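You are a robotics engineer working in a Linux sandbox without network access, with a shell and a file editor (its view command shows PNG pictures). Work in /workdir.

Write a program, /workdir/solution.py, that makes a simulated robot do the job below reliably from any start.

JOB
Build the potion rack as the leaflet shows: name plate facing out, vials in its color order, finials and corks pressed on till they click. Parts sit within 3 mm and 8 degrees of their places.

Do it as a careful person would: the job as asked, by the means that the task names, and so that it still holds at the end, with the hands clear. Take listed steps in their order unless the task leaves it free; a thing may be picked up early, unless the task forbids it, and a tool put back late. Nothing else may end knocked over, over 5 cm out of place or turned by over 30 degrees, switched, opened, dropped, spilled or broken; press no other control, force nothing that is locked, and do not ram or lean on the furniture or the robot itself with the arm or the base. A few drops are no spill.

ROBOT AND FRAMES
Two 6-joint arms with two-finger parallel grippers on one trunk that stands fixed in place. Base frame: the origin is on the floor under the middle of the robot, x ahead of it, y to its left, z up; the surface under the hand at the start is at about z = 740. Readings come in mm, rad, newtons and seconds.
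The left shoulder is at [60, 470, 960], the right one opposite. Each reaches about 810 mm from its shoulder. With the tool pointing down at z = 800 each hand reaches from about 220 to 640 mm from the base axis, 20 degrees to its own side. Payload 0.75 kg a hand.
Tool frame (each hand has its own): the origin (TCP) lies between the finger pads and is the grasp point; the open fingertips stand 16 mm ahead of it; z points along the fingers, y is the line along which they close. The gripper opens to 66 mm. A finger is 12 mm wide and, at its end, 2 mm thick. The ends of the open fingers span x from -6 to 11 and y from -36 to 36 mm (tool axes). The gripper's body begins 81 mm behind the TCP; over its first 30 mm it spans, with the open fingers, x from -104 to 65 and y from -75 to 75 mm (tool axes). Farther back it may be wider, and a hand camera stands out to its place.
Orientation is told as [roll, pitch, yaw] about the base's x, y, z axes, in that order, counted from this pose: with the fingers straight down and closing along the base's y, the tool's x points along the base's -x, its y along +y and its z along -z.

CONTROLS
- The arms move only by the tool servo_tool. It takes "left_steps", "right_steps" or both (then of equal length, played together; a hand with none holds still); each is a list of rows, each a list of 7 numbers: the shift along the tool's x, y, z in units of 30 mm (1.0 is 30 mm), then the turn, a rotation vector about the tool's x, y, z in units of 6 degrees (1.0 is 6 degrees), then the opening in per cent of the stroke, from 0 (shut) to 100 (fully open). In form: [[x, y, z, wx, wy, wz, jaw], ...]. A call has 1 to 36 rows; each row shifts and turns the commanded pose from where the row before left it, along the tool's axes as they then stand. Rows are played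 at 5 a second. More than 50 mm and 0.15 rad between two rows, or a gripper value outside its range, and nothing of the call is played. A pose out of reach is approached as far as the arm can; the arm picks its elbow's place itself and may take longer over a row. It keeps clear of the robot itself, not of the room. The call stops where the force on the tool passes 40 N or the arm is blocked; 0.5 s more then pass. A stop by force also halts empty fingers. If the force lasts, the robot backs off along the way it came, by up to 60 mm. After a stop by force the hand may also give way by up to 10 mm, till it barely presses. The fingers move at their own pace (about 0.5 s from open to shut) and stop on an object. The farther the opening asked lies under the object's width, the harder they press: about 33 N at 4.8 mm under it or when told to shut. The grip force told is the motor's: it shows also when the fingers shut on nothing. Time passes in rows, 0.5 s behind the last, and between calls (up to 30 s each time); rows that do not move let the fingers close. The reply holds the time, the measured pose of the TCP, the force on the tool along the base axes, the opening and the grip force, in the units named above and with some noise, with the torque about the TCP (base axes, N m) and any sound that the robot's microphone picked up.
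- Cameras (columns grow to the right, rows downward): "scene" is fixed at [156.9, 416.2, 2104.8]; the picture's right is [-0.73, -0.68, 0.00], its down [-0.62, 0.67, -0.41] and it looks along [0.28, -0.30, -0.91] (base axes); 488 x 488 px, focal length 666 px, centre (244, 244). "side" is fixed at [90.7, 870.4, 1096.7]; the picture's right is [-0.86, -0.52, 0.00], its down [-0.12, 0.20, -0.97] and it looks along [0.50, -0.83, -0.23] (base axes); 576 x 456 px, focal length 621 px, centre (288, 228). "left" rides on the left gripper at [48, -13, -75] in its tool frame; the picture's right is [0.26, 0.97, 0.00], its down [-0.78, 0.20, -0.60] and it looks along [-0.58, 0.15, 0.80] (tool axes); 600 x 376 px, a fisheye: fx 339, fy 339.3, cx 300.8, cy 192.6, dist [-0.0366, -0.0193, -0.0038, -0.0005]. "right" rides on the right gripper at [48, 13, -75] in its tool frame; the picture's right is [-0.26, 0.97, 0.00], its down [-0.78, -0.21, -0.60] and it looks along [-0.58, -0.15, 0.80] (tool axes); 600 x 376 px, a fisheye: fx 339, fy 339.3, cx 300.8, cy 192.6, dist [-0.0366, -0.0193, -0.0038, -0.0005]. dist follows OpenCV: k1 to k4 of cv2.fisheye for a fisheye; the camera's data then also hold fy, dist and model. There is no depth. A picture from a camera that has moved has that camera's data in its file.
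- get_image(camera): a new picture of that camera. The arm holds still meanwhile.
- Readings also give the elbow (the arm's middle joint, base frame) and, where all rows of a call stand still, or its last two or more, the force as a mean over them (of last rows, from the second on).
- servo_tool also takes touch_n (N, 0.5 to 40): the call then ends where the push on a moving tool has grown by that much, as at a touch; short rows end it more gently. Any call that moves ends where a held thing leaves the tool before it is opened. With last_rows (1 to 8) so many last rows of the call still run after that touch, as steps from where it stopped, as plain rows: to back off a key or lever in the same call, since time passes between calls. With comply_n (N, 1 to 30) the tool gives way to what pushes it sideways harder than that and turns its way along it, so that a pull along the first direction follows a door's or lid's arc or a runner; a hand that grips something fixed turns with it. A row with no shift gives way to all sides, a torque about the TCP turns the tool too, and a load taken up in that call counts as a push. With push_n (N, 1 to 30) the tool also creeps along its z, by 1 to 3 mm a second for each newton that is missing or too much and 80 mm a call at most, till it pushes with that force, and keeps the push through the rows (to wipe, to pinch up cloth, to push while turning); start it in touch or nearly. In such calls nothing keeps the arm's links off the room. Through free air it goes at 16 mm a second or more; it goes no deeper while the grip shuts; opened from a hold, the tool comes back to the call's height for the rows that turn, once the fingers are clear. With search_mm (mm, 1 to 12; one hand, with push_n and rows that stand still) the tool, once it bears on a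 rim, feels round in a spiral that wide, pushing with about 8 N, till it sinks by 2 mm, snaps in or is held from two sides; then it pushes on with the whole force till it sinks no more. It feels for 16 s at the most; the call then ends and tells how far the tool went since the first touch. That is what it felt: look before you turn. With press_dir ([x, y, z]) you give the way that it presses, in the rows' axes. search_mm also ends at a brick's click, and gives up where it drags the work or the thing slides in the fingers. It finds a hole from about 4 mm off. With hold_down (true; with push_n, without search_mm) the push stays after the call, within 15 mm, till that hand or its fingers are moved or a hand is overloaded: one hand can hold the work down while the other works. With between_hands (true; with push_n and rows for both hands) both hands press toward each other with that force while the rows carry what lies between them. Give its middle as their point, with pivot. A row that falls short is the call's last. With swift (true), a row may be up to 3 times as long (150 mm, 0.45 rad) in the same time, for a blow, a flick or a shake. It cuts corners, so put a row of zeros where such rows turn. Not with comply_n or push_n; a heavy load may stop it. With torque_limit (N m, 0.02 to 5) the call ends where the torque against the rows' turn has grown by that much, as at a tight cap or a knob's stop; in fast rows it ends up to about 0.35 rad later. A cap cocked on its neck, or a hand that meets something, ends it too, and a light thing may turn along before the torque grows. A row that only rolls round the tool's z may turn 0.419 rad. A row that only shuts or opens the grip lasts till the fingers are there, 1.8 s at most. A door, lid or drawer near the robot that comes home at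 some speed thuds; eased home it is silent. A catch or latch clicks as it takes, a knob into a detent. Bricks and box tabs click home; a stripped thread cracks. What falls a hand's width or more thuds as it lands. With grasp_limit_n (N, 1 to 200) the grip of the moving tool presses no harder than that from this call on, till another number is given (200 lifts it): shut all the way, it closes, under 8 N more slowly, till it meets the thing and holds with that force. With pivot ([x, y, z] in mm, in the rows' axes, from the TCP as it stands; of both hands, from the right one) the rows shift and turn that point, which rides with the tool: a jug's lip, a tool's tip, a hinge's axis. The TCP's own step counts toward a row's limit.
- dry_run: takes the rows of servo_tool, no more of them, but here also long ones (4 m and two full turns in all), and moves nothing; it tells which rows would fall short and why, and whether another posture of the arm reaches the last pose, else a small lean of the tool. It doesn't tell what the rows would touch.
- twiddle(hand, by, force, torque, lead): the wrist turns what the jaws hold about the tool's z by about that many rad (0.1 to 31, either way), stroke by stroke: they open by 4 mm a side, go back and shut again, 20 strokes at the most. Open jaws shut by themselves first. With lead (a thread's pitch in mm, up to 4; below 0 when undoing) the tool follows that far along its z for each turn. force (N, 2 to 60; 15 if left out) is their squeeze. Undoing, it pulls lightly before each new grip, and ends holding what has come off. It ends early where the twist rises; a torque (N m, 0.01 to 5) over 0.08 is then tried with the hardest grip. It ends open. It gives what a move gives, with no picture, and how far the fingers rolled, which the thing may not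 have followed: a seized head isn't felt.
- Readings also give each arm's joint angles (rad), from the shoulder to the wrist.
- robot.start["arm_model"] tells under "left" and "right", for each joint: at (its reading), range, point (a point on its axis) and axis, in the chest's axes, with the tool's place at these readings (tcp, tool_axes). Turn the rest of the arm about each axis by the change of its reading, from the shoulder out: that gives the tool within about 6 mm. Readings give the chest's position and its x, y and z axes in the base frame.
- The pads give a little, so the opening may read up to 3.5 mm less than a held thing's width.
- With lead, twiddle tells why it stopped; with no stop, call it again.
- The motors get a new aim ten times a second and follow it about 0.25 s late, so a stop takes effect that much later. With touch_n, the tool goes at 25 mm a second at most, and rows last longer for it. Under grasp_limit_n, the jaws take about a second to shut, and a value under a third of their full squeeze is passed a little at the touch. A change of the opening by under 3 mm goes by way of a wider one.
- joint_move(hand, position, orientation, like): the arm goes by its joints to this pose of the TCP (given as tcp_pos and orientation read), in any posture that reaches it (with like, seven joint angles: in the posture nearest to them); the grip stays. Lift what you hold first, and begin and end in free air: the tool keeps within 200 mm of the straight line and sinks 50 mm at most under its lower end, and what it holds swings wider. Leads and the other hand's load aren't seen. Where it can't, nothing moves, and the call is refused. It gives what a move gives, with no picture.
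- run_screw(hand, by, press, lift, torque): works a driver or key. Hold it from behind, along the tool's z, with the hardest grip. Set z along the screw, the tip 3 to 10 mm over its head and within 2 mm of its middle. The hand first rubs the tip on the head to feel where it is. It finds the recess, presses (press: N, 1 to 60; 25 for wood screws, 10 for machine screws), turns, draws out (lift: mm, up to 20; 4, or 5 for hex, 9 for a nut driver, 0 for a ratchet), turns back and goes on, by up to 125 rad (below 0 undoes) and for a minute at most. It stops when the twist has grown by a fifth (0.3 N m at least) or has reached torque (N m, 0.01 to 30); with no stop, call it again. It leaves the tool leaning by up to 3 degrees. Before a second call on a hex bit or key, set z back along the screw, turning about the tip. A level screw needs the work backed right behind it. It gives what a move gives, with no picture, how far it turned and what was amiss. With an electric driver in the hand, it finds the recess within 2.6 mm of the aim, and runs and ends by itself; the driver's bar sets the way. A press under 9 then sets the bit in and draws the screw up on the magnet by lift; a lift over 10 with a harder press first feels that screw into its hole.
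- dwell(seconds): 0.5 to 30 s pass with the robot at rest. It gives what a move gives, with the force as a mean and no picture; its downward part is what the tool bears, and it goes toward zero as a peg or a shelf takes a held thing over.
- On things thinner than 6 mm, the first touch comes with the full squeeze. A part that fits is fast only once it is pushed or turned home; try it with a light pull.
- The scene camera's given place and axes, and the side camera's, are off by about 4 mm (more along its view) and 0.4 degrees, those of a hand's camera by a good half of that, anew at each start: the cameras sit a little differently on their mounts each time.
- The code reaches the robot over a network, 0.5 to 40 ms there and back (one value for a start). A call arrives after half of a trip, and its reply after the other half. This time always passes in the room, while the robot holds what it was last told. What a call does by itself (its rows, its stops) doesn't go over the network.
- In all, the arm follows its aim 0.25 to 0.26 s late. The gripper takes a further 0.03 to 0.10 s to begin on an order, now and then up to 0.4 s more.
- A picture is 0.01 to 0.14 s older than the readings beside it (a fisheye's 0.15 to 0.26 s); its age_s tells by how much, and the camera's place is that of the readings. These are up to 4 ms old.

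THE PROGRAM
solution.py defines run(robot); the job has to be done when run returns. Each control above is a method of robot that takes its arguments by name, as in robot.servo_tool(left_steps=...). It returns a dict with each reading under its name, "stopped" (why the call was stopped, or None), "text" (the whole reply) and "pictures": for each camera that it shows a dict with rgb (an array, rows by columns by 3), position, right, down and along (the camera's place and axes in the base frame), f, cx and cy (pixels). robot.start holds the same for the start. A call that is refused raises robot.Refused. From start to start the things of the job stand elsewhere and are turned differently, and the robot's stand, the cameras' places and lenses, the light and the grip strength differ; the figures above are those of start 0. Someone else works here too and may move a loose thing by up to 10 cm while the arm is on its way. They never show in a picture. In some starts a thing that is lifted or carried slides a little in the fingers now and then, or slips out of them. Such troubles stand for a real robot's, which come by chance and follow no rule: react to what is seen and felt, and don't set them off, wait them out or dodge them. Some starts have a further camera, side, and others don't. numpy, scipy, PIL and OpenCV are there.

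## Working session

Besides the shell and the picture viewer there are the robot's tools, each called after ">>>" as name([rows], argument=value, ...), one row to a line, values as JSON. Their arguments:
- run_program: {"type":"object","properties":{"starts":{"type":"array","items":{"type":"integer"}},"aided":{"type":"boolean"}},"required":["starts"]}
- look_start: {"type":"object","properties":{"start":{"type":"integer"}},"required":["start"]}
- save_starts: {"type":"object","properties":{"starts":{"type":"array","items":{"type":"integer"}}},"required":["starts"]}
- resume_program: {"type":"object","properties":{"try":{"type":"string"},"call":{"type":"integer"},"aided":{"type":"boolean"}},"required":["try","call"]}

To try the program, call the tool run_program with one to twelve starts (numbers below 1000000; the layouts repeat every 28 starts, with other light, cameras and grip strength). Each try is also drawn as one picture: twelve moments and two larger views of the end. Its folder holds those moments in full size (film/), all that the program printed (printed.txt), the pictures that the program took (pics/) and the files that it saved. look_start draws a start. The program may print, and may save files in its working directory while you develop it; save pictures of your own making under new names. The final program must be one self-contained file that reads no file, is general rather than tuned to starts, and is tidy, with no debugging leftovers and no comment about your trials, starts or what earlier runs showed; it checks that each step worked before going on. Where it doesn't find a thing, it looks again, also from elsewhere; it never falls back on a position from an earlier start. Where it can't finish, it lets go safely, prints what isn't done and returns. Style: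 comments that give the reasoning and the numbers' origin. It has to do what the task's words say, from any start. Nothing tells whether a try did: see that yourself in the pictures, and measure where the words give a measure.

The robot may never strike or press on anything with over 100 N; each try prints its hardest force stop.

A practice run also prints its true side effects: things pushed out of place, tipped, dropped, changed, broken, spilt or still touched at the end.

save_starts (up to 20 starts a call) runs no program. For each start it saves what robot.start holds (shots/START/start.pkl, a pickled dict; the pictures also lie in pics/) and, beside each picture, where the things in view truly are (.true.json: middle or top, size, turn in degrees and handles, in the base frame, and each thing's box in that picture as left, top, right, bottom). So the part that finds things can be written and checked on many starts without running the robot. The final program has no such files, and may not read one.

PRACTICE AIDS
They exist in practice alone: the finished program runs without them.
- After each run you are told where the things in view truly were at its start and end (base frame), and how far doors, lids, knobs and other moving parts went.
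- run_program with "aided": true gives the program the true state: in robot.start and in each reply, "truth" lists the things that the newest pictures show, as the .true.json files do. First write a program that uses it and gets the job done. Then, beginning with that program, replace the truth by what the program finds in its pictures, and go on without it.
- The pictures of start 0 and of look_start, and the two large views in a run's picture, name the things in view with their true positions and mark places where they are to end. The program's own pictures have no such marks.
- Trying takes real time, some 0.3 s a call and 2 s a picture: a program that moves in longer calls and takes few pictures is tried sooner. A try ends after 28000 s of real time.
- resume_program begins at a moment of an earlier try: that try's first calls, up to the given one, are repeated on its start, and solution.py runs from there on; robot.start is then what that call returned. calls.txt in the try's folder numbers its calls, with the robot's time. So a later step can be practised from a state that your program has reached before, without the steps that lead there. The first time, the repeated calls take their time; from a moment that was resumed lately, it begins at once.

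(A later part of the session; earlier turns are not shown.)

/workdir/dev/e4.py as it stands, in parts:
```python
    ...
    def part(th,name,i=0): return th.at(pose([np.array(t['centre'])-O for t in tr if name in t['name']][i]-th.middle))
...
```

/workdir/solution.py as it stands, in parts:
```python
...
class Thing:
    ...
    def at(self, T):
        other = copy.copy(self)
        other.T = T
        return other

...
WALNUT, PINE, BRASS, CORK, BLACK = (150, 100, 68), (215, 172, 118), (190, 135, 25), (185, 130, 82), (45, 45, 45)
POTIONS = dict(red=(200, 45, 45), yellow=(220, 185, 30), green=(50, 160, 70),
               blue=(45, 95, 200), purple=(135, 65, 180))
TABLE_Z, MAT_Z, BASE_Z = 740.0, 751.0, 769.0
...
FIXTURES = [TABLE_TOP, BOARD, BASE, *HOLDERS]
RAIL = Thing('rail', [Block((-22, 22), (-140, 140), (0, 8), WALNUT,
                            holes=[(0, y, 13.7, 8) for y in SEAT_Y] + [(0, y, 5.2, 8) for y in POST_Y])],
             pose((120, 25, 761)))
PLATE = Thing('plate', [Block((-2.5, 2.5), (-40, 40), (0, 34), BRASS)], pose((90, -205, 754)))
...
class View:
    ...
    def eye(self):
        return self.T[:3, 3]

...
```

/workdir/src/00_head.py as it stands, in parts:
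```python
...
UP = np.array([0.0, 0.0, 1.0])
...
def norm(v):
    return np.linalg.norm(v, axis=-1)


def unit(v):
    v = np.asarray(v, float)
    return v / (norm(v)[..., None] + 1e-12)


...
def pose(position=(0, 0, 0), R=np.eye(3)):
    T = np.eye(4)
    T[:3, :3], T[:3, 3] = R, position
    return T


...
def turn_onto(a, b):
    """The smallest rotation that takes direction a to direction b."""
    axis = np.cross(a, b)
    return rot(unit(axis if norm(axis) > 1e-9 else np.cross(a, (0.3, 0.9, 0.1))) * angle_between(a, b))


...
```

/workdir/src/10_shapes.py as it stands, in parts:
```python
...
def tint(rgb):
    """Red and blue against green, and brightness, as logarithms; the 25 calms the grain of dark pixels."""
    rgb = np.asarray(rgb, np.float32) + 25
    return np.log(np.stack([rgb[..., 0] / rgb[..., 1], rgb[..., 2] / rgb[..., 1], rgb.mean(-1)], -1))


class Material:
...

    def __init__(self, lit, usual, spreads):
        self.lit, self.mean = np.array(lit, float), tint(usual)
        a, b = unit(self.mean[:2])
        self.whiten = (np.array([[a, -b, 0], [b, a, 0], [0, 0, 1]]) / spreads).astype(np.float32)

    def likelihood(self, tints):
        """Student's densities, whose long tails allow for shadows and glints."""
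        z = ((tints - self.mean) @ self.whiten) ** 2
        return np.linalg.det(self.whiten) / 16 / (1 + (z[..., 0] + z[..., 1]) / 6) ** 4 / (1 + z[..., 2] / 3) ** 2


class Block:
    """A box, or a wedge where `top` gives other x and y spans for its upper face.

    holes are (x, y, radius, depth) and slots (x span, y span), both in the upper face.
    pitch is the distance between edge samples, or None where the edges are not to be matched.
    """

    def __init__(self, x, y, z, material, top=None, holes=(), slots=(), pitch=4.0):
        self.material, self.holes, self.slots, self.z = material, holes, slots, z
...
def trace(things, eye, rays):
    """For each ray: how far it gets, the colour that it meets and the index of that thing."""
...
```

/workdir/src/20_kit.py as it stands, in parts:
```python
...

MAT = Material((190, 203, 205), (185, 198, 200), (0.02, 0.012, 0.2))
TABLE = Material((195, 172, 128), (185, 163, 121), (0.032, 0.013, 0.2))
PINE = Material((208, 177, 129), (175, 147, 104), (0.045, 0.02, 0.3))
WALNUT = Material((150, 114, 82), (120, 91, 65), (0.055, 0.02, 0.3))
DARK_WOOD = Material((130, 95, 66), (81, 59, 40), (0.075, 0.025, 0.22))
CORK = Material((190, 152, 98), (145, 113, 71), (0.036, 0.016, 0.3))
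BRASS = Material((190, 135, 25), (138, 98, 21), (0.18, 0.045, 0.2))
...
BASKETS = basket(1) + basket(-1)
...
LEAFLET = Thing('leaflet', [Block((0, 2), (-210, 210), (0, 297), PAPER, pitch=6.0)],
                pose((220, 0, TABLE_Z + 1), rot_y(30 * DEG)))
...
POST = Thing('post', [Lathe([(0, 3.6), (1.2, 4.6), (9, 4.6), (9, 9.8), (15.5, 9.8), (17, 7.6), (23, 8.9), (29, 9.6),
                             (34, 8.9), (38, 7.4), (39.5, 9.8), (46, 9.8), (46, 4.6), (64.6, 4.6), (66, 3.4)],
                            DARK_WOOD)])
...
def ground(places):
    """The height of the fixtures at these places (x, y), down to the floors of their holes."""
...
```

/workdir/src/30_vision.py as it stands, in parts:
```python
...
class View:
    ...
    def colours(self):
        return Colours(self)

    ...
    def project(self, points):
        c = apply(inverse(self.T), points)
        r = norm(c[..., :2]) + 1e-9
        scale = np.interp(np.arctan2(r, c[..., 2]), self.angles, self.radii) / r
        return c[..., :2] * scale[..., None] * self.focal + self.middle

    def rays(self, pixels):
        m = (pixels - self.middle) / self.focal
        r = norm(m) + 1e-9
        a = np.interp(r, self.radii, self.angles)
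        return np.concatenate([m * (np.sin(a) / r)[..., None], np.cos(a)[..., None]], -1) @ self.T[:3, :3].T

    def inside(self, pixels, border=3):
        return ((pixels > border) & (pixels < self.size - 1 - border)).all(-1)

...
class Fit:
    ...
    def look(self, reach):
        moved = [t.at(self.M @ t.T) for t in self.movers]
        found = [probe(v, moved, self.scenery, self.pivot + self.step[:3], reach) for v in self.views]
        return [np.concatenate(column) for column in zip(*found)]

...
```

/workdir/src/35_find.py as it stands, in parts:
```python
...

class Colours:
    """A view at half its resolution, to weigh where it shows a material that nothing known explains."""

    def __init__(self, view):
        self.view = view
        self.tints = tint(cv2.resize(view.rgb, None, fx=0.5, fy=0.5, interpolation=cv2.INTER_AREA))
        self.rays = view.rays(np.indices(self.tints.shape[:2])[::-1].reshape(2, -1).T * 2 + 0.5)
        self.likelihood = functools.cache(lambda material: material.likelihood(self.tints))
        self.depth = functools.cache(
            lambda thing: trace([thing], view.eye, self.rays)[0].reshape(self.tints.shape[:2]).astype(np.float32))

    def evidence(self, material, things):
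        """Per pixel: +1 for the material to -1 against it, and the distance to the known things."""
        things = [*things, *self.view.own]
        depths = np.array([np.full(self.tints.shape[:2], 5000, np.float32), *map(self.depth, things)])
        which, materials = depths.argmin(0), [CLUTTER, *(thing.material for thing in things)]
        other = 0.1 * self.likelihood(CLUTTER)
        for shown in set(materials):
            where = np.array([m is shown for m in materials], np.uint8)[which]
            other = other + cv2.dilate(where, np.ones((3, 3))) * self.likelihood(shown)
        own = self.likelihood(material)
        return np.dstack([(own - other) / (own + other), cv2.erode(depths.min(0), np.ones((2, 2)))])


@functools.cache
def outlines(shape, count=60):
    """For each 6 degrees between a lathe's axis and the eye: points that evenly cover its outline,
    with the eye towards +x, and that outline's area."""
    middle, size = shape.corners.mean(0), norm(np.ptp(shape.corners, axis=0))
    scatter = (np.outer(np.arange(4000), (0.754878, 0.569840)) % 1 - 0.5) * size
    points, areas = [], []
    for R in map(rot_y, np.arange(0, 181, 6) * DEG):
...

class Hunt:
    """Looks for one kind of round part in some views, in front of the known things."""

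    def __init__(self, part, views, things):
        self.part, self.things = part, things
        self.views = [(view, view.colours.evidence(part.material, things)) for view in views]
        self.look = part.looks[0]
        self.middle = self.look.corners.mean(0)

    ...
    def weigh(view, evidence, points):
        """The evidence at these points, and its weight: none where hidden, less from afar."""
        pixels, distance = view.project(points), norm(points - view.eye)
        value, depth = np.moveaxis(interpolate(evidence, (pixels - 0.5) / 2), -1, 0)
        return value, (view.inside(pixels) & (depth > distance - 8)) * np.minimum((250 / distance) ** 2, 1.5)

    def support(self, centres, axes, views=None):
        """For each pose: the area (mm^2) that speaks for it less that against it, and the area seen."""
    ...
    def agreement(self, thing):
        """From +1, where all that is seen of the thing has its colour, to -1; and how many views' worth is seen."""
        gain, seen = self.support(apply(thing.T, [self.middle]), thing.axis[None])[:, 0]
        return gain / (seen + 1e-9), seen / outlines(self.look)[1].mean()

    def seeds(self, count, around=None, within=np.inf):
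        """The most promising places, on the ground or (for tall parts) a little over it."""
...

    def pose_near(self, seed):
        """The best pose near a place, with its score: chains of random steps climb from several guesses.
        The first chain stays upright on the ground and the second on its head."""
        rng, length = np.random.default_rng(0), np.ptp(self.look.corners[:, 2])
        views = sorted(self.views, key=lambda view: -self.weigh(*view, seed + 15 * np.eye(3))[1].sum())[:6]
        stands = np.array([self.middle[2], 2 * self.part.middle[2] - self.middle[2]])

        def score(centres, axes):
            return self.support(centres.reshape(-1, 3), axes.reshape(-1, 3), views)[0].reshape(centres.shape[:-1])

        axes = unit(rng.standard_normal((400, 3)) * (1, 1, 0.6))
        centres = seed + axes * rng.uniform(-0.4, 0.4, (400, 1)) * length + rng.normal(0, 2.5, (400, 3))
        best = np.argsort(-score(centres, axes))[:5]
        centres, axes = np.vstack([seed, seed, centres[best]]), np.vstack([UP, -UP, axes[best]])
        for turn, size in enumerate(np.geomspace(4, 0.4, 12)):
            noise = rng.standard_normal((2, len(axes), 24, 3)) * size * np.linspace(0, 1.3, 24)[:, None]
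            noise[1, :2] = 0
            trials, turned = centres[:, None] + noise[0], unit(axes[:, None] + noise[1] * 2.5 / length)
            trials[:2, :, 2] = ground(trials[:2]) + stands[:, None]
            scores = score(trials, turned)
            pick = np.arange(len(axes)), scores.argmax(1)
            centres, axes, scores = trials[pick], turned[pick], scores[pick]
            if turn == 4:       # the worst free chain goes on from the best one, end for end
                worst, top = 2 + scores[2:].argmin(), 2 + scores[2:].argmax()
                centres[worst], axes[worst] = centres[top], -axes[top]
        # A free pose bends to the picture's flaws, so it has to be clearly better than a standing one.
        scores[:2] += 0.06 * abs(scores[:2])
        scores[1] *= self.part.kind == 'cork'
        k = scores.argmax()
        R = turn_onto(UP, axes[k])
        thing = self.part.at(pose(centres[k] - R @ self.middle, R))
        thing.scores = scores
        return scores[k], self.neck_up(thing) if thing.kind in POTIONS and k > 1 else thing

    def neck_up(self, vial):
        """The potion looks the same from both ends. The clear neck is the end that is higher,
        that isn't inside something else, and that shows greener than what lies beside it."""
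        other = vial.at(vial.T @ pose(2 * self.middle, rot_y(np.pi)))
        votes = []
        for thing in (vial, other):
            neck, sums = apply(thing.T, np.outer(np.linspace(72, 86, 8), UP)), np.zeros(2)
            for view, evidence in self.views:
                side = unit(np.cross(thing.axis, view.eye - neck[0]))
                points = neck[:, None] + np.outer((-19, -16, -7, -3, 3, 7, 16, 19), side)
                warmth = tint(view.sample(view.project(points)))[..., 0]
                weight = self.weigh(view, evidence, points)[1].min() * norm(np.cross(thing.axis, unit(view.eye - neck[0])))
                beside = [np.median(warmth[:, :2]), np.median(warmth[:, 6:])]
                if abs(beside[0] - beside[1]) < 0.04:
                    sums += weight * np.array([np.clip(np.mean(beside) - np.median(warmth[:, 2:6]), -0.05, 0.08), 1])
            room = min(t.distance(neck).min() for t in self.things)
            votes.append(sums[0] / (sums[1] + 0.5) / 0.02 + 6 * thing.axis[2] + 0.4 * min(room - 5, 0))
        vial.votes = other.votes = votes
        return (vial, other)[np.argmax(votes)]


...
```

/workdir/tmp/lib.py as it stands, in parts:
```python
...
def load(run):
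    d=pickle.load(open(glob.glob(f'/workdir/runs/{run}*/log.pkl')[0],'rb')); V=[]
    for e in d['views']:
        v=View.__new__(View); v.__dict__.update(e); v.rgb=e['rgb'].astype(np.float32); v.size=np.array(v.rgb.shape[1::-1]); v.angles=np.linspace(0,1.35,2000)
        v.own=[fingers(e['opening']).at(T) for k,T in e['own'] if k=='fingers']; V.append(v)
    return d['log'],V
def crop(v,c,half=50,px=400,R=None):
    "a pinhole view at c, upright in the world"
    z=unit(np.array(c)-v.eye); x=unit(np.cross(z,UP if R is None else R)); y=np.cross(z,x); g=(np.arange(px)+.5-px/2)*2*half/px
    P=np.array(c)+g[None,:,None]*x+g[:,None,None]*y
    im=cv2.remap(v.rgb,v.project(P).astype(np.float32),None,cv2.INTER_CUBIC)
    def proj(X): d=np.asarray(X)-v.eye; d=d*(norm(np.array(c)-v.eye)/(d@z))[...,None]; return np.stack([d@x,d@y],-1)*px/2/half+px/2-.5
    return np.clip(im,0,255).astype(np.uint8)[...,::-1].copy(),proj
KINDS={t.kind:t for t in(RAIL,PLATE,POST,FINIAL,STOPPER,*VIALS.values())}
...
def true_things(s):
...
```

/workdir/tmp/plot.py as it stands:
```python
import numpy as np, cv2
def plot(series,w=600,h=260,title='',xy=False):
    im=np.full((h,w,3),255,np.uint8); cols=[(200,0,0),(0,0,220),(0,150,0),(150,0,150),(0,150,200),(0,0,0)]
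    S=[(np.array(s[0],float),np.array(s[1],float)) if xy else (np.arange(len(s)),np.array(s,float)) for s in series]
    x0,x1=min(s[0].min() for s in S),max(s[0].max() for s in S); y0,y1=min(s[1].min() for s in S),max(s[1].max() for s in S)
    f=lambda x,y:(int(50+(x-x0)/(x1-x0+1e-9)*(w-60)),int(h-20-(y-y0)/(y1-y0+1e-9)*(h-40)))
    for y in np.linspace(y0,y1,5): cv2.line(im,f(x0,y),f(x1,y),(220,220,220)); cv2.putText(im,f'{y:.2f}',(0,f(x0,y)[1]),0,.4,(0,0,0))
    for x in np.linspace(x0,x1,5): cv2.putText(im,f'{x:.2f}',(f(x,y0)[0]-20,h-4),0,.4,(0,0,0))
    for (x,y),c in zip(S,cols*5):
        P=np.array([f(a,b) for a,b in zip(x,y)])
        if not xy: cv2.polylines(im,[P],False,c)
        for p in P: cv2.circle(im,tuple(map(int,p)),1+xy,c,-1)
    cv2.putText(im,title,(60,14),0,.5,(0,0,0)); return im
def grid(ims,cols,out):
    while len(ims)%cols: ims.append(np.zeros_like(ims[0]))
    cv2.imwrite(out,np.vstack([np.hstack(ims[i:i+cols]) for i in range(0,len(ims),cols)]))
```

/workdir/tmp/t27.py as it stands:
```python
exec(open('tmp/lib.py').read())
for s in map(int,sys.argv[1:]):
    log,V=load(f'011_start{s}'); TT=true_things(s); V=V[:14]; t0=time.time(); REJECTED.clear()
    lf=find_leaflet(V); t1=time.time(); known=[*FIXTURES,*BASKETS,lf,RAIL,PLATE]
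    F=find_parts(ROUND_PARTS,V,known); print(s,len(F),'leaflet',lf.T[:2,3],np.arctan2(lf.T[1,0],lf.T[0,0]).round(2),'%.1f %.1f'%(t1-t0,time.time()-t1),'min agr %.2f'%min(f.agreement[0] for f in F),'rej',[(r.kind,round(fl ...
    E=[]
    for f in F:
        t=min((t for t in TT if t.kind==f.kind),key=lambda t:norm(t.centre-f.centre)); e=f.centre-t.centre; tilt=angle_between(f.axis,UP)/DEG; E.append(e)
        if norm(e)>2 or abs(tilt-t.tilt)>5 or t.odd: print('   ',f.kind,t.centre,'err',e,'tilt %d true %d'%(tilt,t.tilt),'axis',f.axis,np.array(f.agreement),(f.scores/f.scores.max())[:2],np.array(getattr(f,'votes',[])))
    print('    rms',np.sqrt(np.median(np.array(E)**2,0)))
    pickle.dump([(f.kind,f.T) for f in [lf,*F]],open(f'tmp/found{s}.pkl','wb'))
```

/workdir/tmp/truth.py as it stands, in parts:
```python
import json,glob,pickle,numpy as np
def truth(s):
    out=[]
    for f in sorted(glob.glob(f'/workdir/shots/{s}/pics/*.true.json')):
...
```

View /workdir/tmp/a.png

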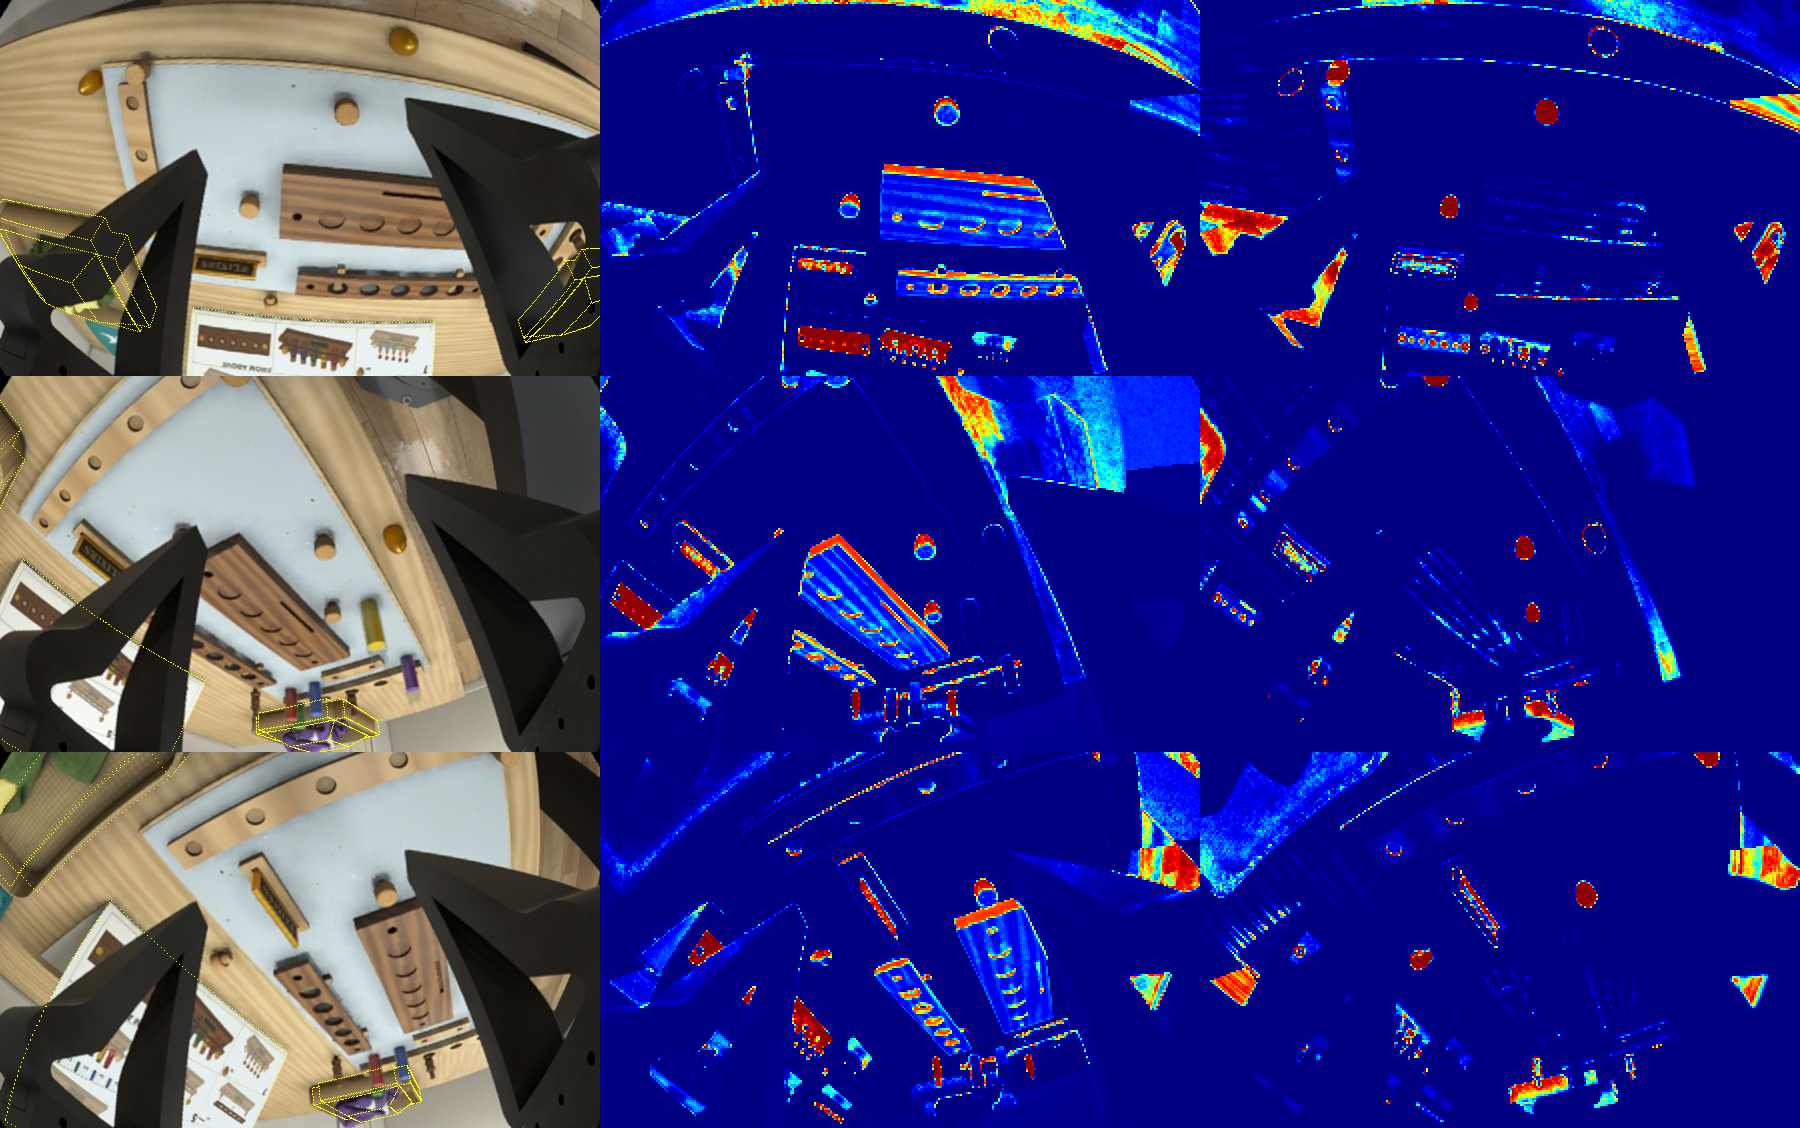

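```bash
cd /workdir && python3 - <<'E'
p='src/35_find.py'; s=open(p).read()
a=s.index("        self.depth = functools.cache("); b=s.index("@functools.cache\ndef outlines")
s=s[:a]+'''        self.drawn = functools.cache(self.draw)

    def draw(self, thing):
        """Per pixel: the distance to the thing, and whether it is dark there (a shaded side, a hole)."""
        depth, colour, _ = trace([thing], self.view.eye, self.rays)
        return np.array([depth, colour.sum(1) < 260], np.float32).reshape(2, *self.tints.shape[:2])

    def evidence(self, material, things):
        """Per pixel: +1 for the material to -1 against it, and the distance to the known things."""
        things = [*things, *self.view.own]
        layers = np.array([np.full((2, *self.tints.shape[:2]), [[[5000]], [[0]]], np.float32),
                           *map(self.drawn, things)])
        which, materials = layers[:, 0].argmin(0), [CLUTTER, *(thing.material for thing in things)]
        depth, dark = np.take_along_axis(layers, which[None, None], 0)[0]
        shown = {m: np.array([n is m for n in materials], np.float32)[which] for m in materials}
        shown[DARK_WOOD] = np.maximum(shown.get(DARK_WOOD, 0), dark)
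        other = sum(cv2.dilate(where, np.ones((3, 3))) * self.likelihood(m) for m, where in shown.items())
        other += 0.1 * self.likelihood(CLUTTER)
        other += 0.5 * sum(self.likelihood(m) for m in (BRASS, *POTIONS.values()) if m is not material)
        own = self.likelihood(material)
        value = (own - other) / (own + other)
        # The leaflet has the kit's own colours printed on it.
        return np.dstack([np.minimum(value, 1 - 0.8 * shown.get(PAPER, 0)), cv2.erode(depth, np.ones((2, 2)))])


'''+s[b:]
a=s.index("    def pose_near("); b=s.index("    def neck_up(")
s=s[:a]+'''    def pose_near(self, seed):
        """The best pose near a place, with its score: chains of random steps climb from several guesses.
        The first chain stays upright and the second on its head."""
        rng, length = np.random.default_rng(0), np.ptp(self.look.corners[:, 2])
        views = sorted(self.views, key=lambda view: -self.weigh(*view, seed + 15 * np.eye(3))[1].sum())[:6]

        def score(centres, axes):
            """Lifts the poses out of the ground. One that floats counts for less: it has to lie on some part."""
            rest = resting_height(self.part, centres, axes, self.middle)
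            centres[..., 2] = np.maximum(centres[..., 2], rest - 0.5)
            gain, seen = self.support(centres.reshape(-1, 3), axes.reshape(-1, 3), views).reshape(2, *rest.shape)
            # A slanting pose bends to the picture's flaws, so it has to be clearly better than a standing one.
            return gain - seen * (0.04 * np.clip(centres[..., 2] - rest - 1, 0, 6) + 0.06 * (axes[..., 2] < 1))

        axes = unit(rng.standard_normal((400, 3)) * (1, 1, 0.6))
        centres = seed + axes * rng.uniform(-0.4, 0.4, (400, 1)) * length + rng.normal(0, 2.5, (400, 3))
        centres[::2, 2] = TABLE_Z
        best = np.argsort(-score(centres, axes))[:5]
        centres, axes = np.vstack([seed, seed, centres[best]]), np.vstack([UP, -UP, axes[best]])
        for turn, size in enumerate(np.geomspace(4, 0.4, 12)):
            noise = rng.standard_normal((2, len(axes), 24, 3)) * size * np.linspace(0, 1.3, 24)[:, None]
            trials, turned = centres[:, None] + noise[0], unit(axes[:, None] + noise[1] * 2.5 / length)
            trials[:2, :, 2], turned[:2] = TABLE_Z, np.array([[UP], [-UP]])
            scores = score(trials, turned)
            pick = np.arange(len(axes)), scores.argmax(1)
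            centres, axes, scores = trials[pick], turned[pick], scores[pick]
            if turn == 4:       # the worst free chain goes on from the best one, end for end
                worst, top = 2 + scores[2:].argmin(), 2 + scores[2:].argmax()
                centres[worst], axes[worst] = centres[top], -axes[top]
        scores[1] += 0.05 * abs(scores[1]) if self.part.kind == 'cork' else -np.inf
        k = scores.argmax()
        R = turn_onto(UP, axes[k])
        thing = self.part.at(pose(centres[k] + 0.5 * (k < 2) * UP - R @ self.middle, R))
        thing.scores = scores
        return scores[k], self.neck_up(thing) if thing.kind in POTIONS and k > 1 else thing

'''+s[b:]
s=s.replace('''class Hunt:''','''def resting_height(part, centres, axes, middle):
    """The height of a round part's point `middle` when the part is let down onto the fixtures."""
    z, r = part.shapes[0].profile[1:-1].T
    rims = centres[..., None, :] + (z - middle[2])[:, None] * axes[..., None, :]
    return centres[..., 2] + (ground(rims) + r * norm(axes[..., None, :2]) - rims[..., 2]).max(-1)


class Hunt:''')
open(p,'w').write(s)
E
sed -i 's/if norm(e)>2 or abs(tilt-t.tilt)>5 or t.odd:/if norm(e)>2 or abs(tilt-t.tilt)>5 or f.agreement[0]<.45 or (t.odd and f.kind in POTIONS):/' tmp/t27.py
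export OMP_NUM_THREADS=1; (python3 tmp/t27.py 28 29 30 35 37 44 > tmp/o1 2>&1 & python3 tmp/t27.py 33 47 49 46 48 55 > tmp/o2 2>&1; wait; cat tmp/o1 tmp/o2 | grep -v rms)
```

```text
Still running in the background as job /tmp/bash_jobs.1000/83f82bc814ab (pid 3171).
```

```bash
cd /workdir; cat tmp/o1 tmp/o2; ps aux --sort=-%mem | head -5; free -m
```

```text
33 13 leaflet [199.35  61.86] 0.07 2.4 8.9 min agr 0.22 rej [('finial', 0.07), ('post', 0.25)]
    green [ 29. 380. 753.] err [-0.7   0.21  1.07] tilt 91 true 90 axis [-0.    1.   -0.02] [0.9  4.33] [0.11 -inf] [2.04 0.62]
    blue [-32. 386. 753.] err [ 0.33 -0.07  0.98] tilt 90 true 90 axis [ 0.03  1.   -0.01] [0.87 4.42] [0.03 -inf] [1.36 0.49]
    finial [-110. -149.  766.] err [-0.35 -0.08  0.5 ] tilt 0 true 0 axis [0. 0. 1.] [0.22 2.49] [  1. -inf] []
    cork [  70. -125.  763.] err [-0.23 -0.19 -0.  ] tilt 0 true 0 axis [0. 0. 1.] [0.31 3.18] [1.  0.6] []
    rms [0.23 0.2  0.  ]
47 14 leaflet [238.47   2.38] 0.08 2.5 8.6 min agr 0.24 rej []
    purple [126. 347. 792.] err [-0.1  -0.07  0.5 ] tilt 21 true 21 axis [-0.    0.37  0.93] [0.81 3.71] [0.56 -inf] [ 7.13 -9.27]
    finial [ 146. -165.  766.] err [ 0.04 -0.38  0.5 ] tilt 0 true 0 axis [0. 0. 1.] [0.24 2.11] [  1. -inf] []
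    rms [0.27 0.22 0.07]
49 14 leaflet [252.   -72.26] 0.01 2.5 8.5 min agr 0.23 rej [('red', 0.03), ('post', 0.18)]
    post [  8. 292. 787.] err [ 0.14 -0.22  0.  ] tilt 0 true 0 axis [0. 0. 1.] [0.23 4.65] [  1. -inf] []
    post [183. 217. 773.] err [ 0.52 -0.33  0.  ] tilt 0 true 0 axis [0. 0. 1.] [0.45 2.01] [  1. -inf] []
    cork [-121.  -89.  763.] err [-0.7  -0.02  2.41] tilt 150 true 0 axis [ 0.37  0.32 -0.87] [0.39 2.13] [1.   0.73] []
    cork [-79.  18. 763.] err [-0.18  0.05 -0.  ] tilt 0 true 0 axis [0. 0. 1.] [0.27 2.24] [1.   0.38] []
    rms [0.21 0.26 0.  ]
46 14 leaflet [227.3  -49.62] 0.18 2.1 8.9 min agr 0.36 rej [('red', 0.08), ('post', 0.65)]
    yellow [112. 347. 792.] err [-0.82 -0.45  0.14] tilt 21 true 21 axis [0.01 0.37 0.93] [0.76 4.13] [0.58 -inf] [ 6.83 -9.29]
    finial [-148.   50.  766.] err [-0.38  0.44  0.5 ] tilt 0 true 0 axis [0. 0. 1.] [0.44 2.39] [  1. -inf] []
    cork [  51. -211.  763.] err [-0.05 -0.85 -0.  ] tilt 0 true 0 axis [0. 0. 1.] [0.36 2.94] [1.   0.59] []
    cork [-111. -149.  763.] err [-0.16 -0.19 -0.  ] tilt 0 true 0 axis [0. 0. 1.] [0.44 2.26] [1.   0.63] []
    rms [0.16 0.37 0.  ]
48 14 leaflet [228.41  12.77] -0.1 2.3 8.7 min agr 0.45 rej [('post', 0.13)]
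    blue [ 46. 376. 753.] err [-0.62 -0.33  0.21] tilt 91 true 90 axis [-0.13  0.99 -0.02] [0.71 3.94] [0.08 -inf] [ 2.01 -0.41]
    rms [0.15 0.35 0.  ]
55 12 leaflet [225.27 -59.23] 0.04 731.3 7.7 min agr 0.29 rej [('red', 0.13), ('finial', 0.16), ('post', 0.15)]
    finial [ -20. -241.  766.] err [-0.14 -0.4   0.5 ] tilt 0 true 0 axis [0. 0. 1.] [0.29 4.41] [  1. -inf] []
    cork [  68. -127.  763.] err [-0.09 -0.08 -0.  ] tilt 0 true 0 axis [0. 0. 1.] [0.3 3. ] [1.  0.6] []
    cork [ 64. -40. 763.] err [0.74 0.54 4.14] tilt 141 true 0 axis [ 0.4   0.47 -0.79] [0.3  3.32] [0.99 0.49] []
    rms [0.26 0.28 0.  ]
USER       PID %CPU %MEM    VSZ   RSS TTY      STAT START   TIME COMMAND
root         1  0.2  0.3  65308 13020 ?        S<Ll 19:06   0:30 /process_api --firecracker-init --addr 0.0.0.0:2024 --max-ws-buffer-size 32768 --block-local-connections --log-vsock-port 5002 --control-vsock-port 5001 --listen-vsock-port 2024 --tcp-readiness-only --auth-required
agent     3200  0.0  0.1   7112  4236 ?        R    22:16   0:00 ps aux --sort=-%mem
agent      445  0.0  0.0   5932  3356 ?        Ss   19:06   0:01 bash /dev/fd/3
               total        used        free      shared  buff/cache   available
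Mem:            3984         317        3699          13         182        3666
Swap:              0           0           0
```

```bash
cd /workdir && python3 - <<'E'
p='src/35_find.py'; s=open(p).read()
a=s.index("class Colours:"); b=s.index("        shown = {m:")
s=s[:a]+'''class Colours:
    """A view at half its resolution, to weigh where it shows a material that nothing known explains."""

    def __init__(self, view):
        self.tints = tint(cv2.resize(view.rgb, None, fx=0.5, fy=0.5, interpolation=cv2.INTER_AREA))
        self.rays = view.rays(np.indices(self.tints.shape[:2])[::-1].reshape(2, -1).T * 2 + 0.5).astype(np.float32)
        self.eye, self.own, self.known = view.eye, view.own, {}

    def likelihood(self, material):
        if material not in self.known:
            self.known[material] = material.likelihood(self.tints)
        return self.known[material]

    def drawn(self, thing):
        """The pixels that show a thing, how far it is there, and whether dark (a shaded side, a hole)."""
        if thing not in self.known:
            depth, colour, _ = trace([thing], self.eye, self.rays)
            pixels = np.nonzero(np.isfinite(depth))[0]
            self.known[thing] = pixels, depth[pixels].astype(np.float32), colour[pixels].sum(1) < 260
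        return self.known[thing]

    def evidence(self, material, things):
        """Per pixel: +1 for the material to -1 against it, and the distance to the known things."""
        materials = [CLUTTER, *(thing.material for thing in (*things, *self.own))]
        layers = np.zeros((3, len(self.rays)), np.float32) + np.float32([[5000], [0], [0]])
        for index, (pixels, depth, dark) in enumerate(map(self.drawn, (*things, *self.own)), 1):
            front = depth < layers[0, pixels]
            layers[:, pixels[front]] = depth[front], dark[front], np.full(front.sum(), index)
        depth, dark, which = layers.reshape(3, *self.tints.shape[:2])
        which = which.astype(int)
'''+s[b:]
open(p,'w').write(s)
E
cat > tmp/t28.py <<'E'
exec(open('tmp/lib.py').read())
ims=[]
for s,p,m in((55,(68,-127,763),CORK),(55,(64,-40,763),CORK),(49,(-79,18,763),CORK),(55,(-20,-241,766),BRASS)):
    log,V=load(f'011_start{s}'); F=pickle.load(open(f'tmp/found{s}.pkl','rb')); known=[*FIXTURES,*BASKETS,LEAFLET.at(F[0][1]),RAIL,PLATE]; p=np.array(p,float)
    ok=[v for v in V[:14] if v.inside(v.project(p),10) and trace(v.own,v.eye,unit(p-v.eye)[None])[0][0]>1e3]; ok=sorted(ok,key=lambda v:norm(p-v.eye))
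    for v in (ok*5)[:5]:
        ims.append(crop(v,p,30,180)[0]); e=v.colours.evidence(m,known)[...,0]; w=copy.copy(v); w.rgb=cv2.resize(cv2.applyColorMap(((e+1)*127).astype(np.uint8),cv2.COLORMAP_JET),None,fx=2,fy=2)[...,::-1].astype(np.float32)
        ims.append(crop(w,p,30,180)[0])
grid(ims,10,'tmp/a.png')
E
OMP_NUM_THREADS=1 timeout 100 python3 tmp/t28.py
```

```text
(no output)
```

View /workdir/tmp/a.png

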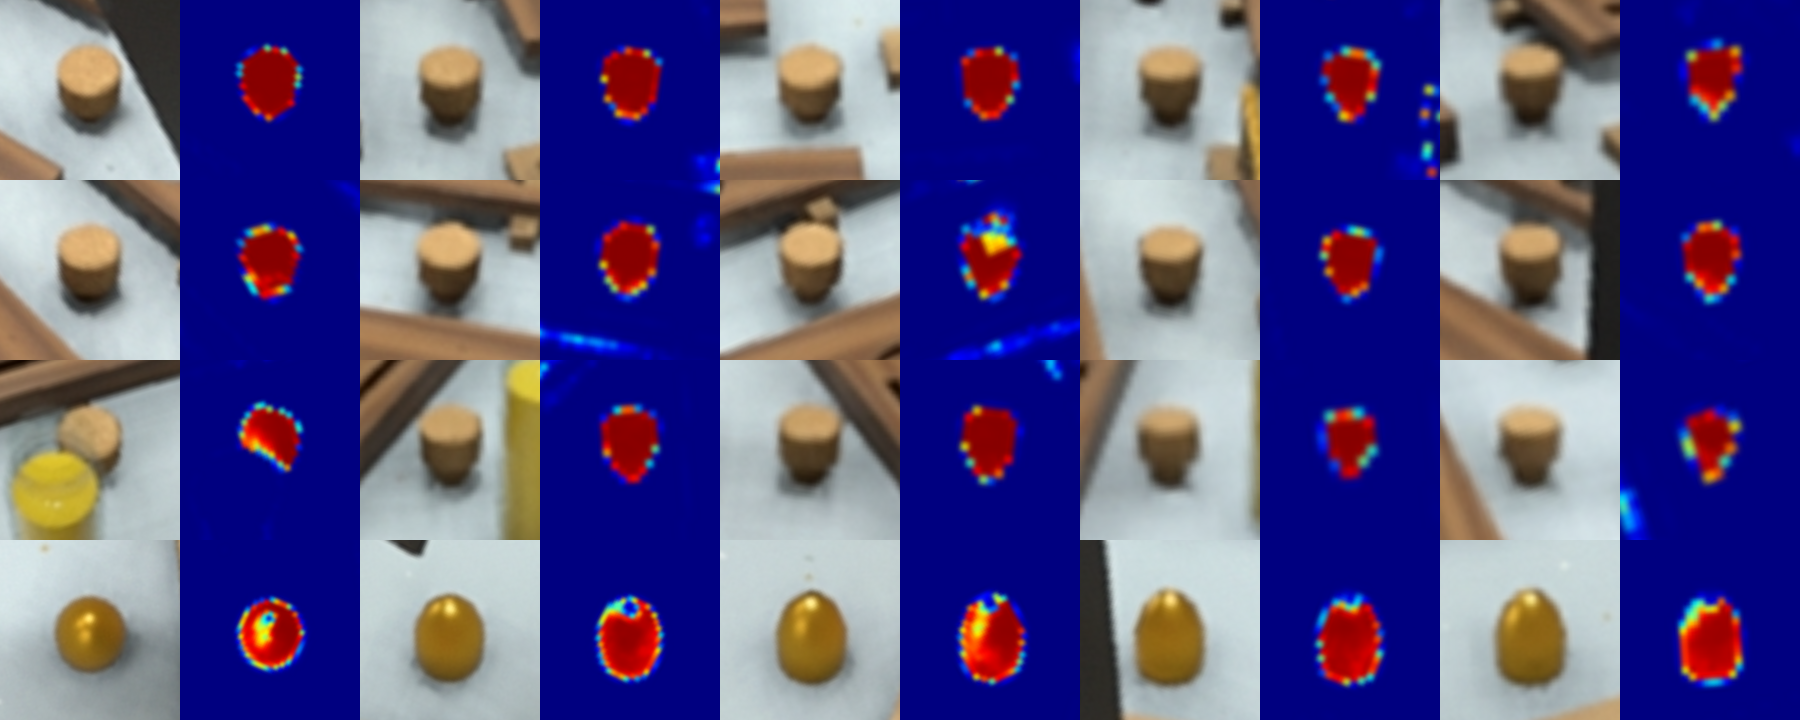

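```bash
cd /workdir && python3 - <<'E'
p='src/35_find.py'; s=open(p).read()
a=s.index("        other = sum(cv2.dilate("); b=s.index("        # The leaflet has the kit")
s=s[:a]+'''        known = sum(cv2.dilate(where, np.ones((3, 3))) * self.likelihood(m) for m, where in shown.items())
        other = sum(0.15 * self.likelihood(m) for m in (CLUTTER, *POTIONS.values()) if m is not material)
        own = self.likelihood(material)
        own, known, other = np.array([own, known, other]) / (own + known + other)
        # At a thing's border the colours mix; such pixels speak neither for it nor against it.
        value = own - known - other * (1 - cv2.dilate(own, np.ones((3, 3))))
'''+s[b:]
open(p,'w').write(s)
E
cat > tmp/all27.sh <<'E'
export OMP_NUM_THREADS=1; for s in 28 29 30 33 35 37 44 46 47 48 49 55; do echo $s; done | xargs -P2 -n1 timeout 60 python3 tmp/t27.py 2>&1 | grep -v rms
E
sh tmp/all27.sh
```

```text
29 14 leaflet [243.88  27.67] -0.03 2.4 7.3 min agr 0.48 rej []
28 14 leaflet [193.66  -1.37] -0.01 2.4 7.9 min agr 0.63 rej [('red', 0.14), ('yellow', 0.28), ('blue', 0.09), ('blue', 0.07)]
30 14 leaflet [219.6 -22.8] 0.05 2.4 9.1 min agr 0.55 rej [('yellow', 0.05), ('blue', 0.13), ('blue', 0.28)]
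    yellow [ 67. 347. 792.] err [-0.75 -0.44 -0.3 ] tilt 24 true 24 axis [0.03 0.41 0.91] [0.86 4.1 ] [0.51 -inf] [ 7.21 -9.12]
33 14 leaflet [199.37  62.4 ] 0.07 2.4 9.1 min agr 0.53 rej [('yellow', 0.06), ('post', 0.35)]
    green [ 29. 380. 753.] err [-0.71  0.18  1.08] tilt 91 true 90 axis [-0.    1.   -0.02] [0.95 4.34] [0.15 -inf] [2.09 0.41]
    blue [-32. 386. 753.] err [ 0.32 -0.05  1.04] tilt 90 true 90 axis [ 0.03  1.   -0.01] [0.94 4.41] [0.08 -inf] [1.46 0.39]
35 14 leaflet [230.61   4.17] 0.05 2.7 9.0 min agr 0.53 rej []
    blue [210. 167. 777.] err [ 0.69 -0.15  1.1 ] tilt 50 true 50 axis [ 0.77 -0.02  0.64] [0.53 2.29] [0.33 -inf] [ 4.54 -6.4 ]
37 13 leaflet [213.04 -13.29] -0.06 2.7 9.6 min agr 0.33 rej [('blue', 0.12), ('cork', 0.08)]
    cork [  38. -182.  763.] err [-0.08  0.46  0.47] tilt 23 true 0 axis [-0.07 -0.4   0.91] [0.33 2.96] [1.   0.44] []
    cork [ 178. -210.  750.] err [ 0.16 -0.44 -0.16] tilt 63 true 67 axis [ 0.89 -0.03  0.45] [0.36 1.84] [0.82 0.88] []
44 14 leaflet [251.23  31.8 ] -0.03 2.5 8.3 min agr 0.42 rej [('red', 0.19), ('red', 0.15)]
    red [209. 119. 757.] err [ 1.29 -0.61  0.  ] tilt 85 true 85 axis [0.99 0.06 0.08] [0.82 1.98] [-0.15  -inf] [ 1.04 -2.81]
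    cork [ 146. -203.  763.] err [ 0.02 -0.8  -0.  ] tilt 0 true 0 axis [0. 0. 1.] [0.42 2.37] [1.   0.69] []
46 14 leaflet [234.51 -94.5 ] 0.19 2.4 9.3 min agr 0.53 rej [('red', 0.16), ('blue', 0.07), ('blue', 0.06)]
    yellow [112. 347. 792.] err [-0.75 -0.44  0.12] tilt 21 true 21 axis [0.01 0.37 0.93] [0.88 4.1 ] [0.64 -inf] [ 7.02 -9.25]
47 14 leaflet [238.36   2.71] 0.08 2.6 8.8 min agr 0.61 rej [('red', 0.11), ('yellow', 0.04)]
    purple [126. 347. 792.] err [-0.13 -0.07  0.53] tilt 21 true 21 axis [-0.01  0.37  0.93] [0.87 3.69] [0.62 -inf] [ 7.12 -9.29]
48 14 leaflet [227.98  12.33] -0.1 2.6 8.6 min agr 0.65 rej [('red', 0.18)]
    blue [ 46. 376. 753.] err [-0.66 -0.33  0.33] tilt 90 true 90 axis [-0.13  0.99 -0.01] [0.79 3.95] [0.15 -inf] [ 2.88 -0.77]
49 14 leaflet [252.15 -71.74] 0.01 2.6 8.8 min agr 0.24 rej [('red', 0.12)]
    post [  8. 292. 787.] err [ 0.14 -0.23  0.  ] tilt 0 true 0 axis [0. 0. 1.] [0.24 4.64] [  1. -inf] []
55 13 leaflet [225.   -59.01] 0.04 2.5 8.7 min agr 0.50 rej [('blue', 0.09), ('blue', 0.21), ('post', 0.18)]
```

```bash
cd /workdir && cat > tmp/t28.py <<'E'
exec(open('tmp/lib.py').read())
ims=[]; todo=[]
for s in map(int,sys.argv[1:]):
    F=pickle.load(open(f'tmp/found{s}.pkl','rb'))
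    for t in true_things(s):
        if t.kind not in('rail','plate') and min([99]+[norm(KINDS[k].at(T).centre-t.centre) for k,T in F if k==t.kind])>5: todo.append((s,t.centre,t.material)); print(s,t.kind,t.centre,t.tilt)
todo+=[(37,(38,-182,763),CORK),(37,(178,-210,750),CORK),(49,(8,292,787),DARK_WOOD)]
for s,p,m in todo:
    log,V=load(f'011_start{s}'); F=pickle.load(open(f'tmp/found{s}.pkl','rb')); known=[*FIXTURES,*BASKETS,LEAFLET.at(F[0][1]),RAIL,PLATE]; p=np.array(p,float)
    ok=[v for v in V[:14] if v.inside(v.project(p),10) and trace(v.own,v.eye,unit(p-v.eye)[None])[0][0]>1e3]; ok=sorted(ok,key=lambda v:norm(p-v.eye))
    for v in (ok*5)[:5]:
        ims.append(crop(v,p,45,180)[0]); e=v.colours.evidence(m,known)[...,0]; w=copy.copy(v); w.rgb=cv2.resize(cv2.applyColorMap(((e+1)*127).astype(np.uint8),cv2.COLORMAP_JET),None,fx=2,fy=2)[...,::-1].astype(np.float32)
        ims.append(crop(w,p,45,180)[0])
grid(ims,10,'tmp/a.png')
E
OMP_NUM_THREADS=1 timeout 100 python3 tmp/t28.py 37 55
```

```text
37 cork [ 124. -171.  763.] 0
55 post [-126.   -1.  784.] 0
```

View /workdir/tmp/a.png

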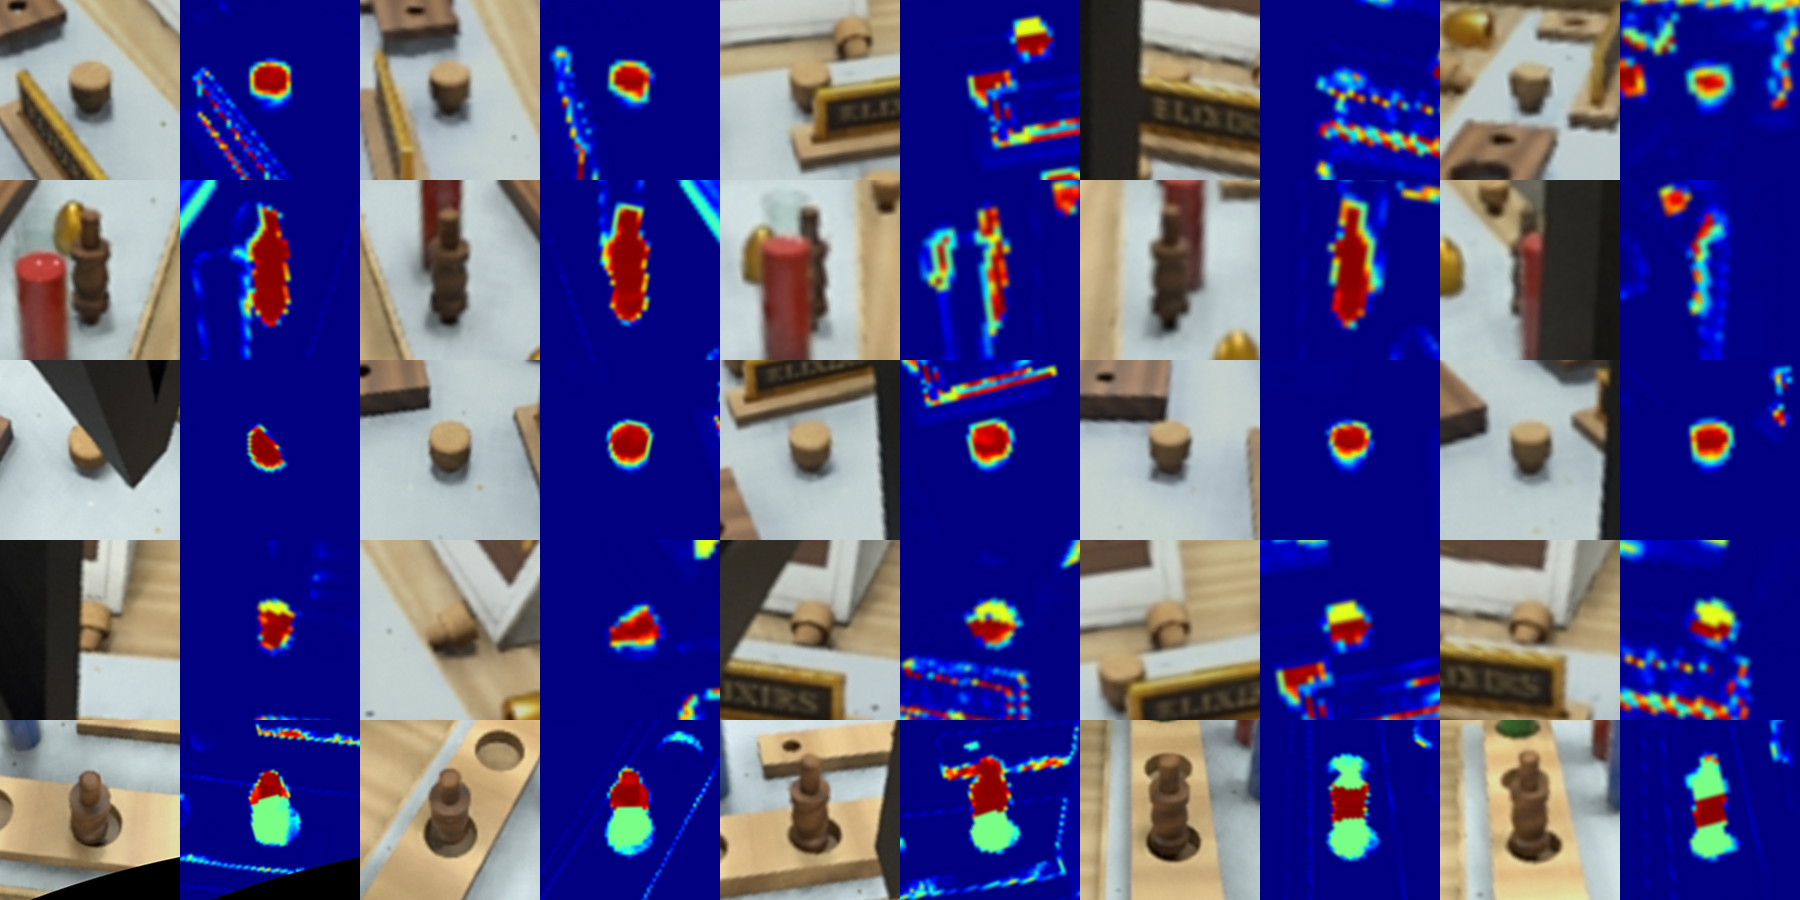

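```bash
cd /workdir && python3 - <<'E'
p='src/10_shapes.py'; s=open(p).read()
a=s.index("    def __init__(self, lit, usual"); b=s.index("class Block:")
s=s[:a]+'''    def __init__(self, lit, usual, spreads):
        self.lit, self.mean, self.spreads = np.array(lit, float), tint(usual), np.float32(spreads)
        a, b = unit(self.mean[:2])
        self.axes = np.float32([[a, -b, 0], [b, a, 0], [0, 0, 1]])

    def likelihood(self, tints):
        """Student's densities, whose long tails allow for shadows and glints.
        Haze and grain of a few levels of RGB blur the hue the more, the darker the pixel."""
        variances = self.spreads ** 2 + np.exp(-2 * tints[..., 2:]) * np.float32([4, 1.2, 0]) ** 2
        z = ((tints - self.mean) @ self.axes) ** 2 / variances
        return 1 / (np.sqrt(variances.prod(-1)) * (1 + (z[..., 0] + z[..., 1]) / 6) ** 4 * (1 + z[..., 2] / 3) ** 2)


'''+s[b:]
open(p,'w').write(s)
p='src/20_kit.py'; s=open(p).read()
s=s.replace("(0.032, 0.013, 0.2)","(0.026, 0.012, 0.2)").replace("(0.045, 0.02, 0.3)","(0.035, 0.018, 0.3)").replace("(0.055, 0.02, 0.3)","(0.045, 0.018, 0.3)").replace("(0.075, 0.025, 0.22)","(0.06, 0.02, 0.22)").replace("(0.036, 0.016, 0.3)","(0.028, 0.014, 0.3)").replace("(0.02, 0.012, 0.2)","(0.012, 0.011, 0.2)")
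open(p,'w').write(s)
E
cat > tmp/t29.py <<'E'
exec(open('tmp/lib.py').read())
s=55; log,V=load(f'011_start{s}'); F=pickle.load(open(f'tmp/found{s}.pkl','rb')); known=[*FIXTURES,*BASKETS,LEAFLET.at(F[0][1]),RAIL,PLATE]+[KINDS[k].at(T) for k,T in F[1:] if k not in('post','cork')]
h=Hunt(POST,V[:14],known)
for sd in h.seeds(8): sc,t=h.pose_near(sd); print(sd,round(sc),t.centre,t.axis,t.scores,np.array(h.agreement(t)))
print(h.agreement(POST.at(pose((-126,-1,751)))))
E
OMP_NUM_THREADS=1 timeout 100 python3 tmp/t29.py
```

```text
[-120.  200.  784.] 1604 [-119.1   201.48  784.  ] [0. 0. 1.] [1603.83    -inf 1280.77 1285.25 1512.65 1279.83 1279.07] [0.66 3.37]
[ 60. -40. 763.] -296 [ 60.43 -51.94 777.5 ] [-0.2  -0.63  0.75] [-468.03    -inf -337.05 -445.21 -472.04 -295.94 -464.32] [-0.15  3.42]
[-128.    0.  763.] 205 [-125.96   -0.69  784.  ] [0. 0. 1.] [205.08   -inf 150.06 104.71  97.79  37.97 105.3 ] [0.15 1.63]
[  64. -132.  763.] -290 [  64.24 -143.93  775.25] [-0.21 -0.71  0.67] [-696.74    -inf -368.92 -298.35 -298.3  -324.11 -290.37] [-0.22  2.47]
[ 140. -268.  763.] -543 [ 139.53 -266.7   766.31] [ 0.74  0.22 -0.63] [-1132.77     -inf  -547.    -560.78  -575.8   -737.75  -542.94] [-0.36  2.56]
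[240. -76. 773.] 92 [246.64 -81.67 768.58] [ 0.48 -0.41 -0.77] [-7.47  -inf 88.06 91.38 82.99 89.01 91.54] [0.18 1.1 ]
[-176. -220.  752.] -1141 [-177.51 -223.92  771.03] [-0.14 -0.39  0.91] [-1366.29     -inf -1140.95 -1206.51 -1192.71 -1353.62 -1292.88] [-0.46  3.48]
(np.float64(0.15537854380559865), np.float64(1.6351082491369706))
```

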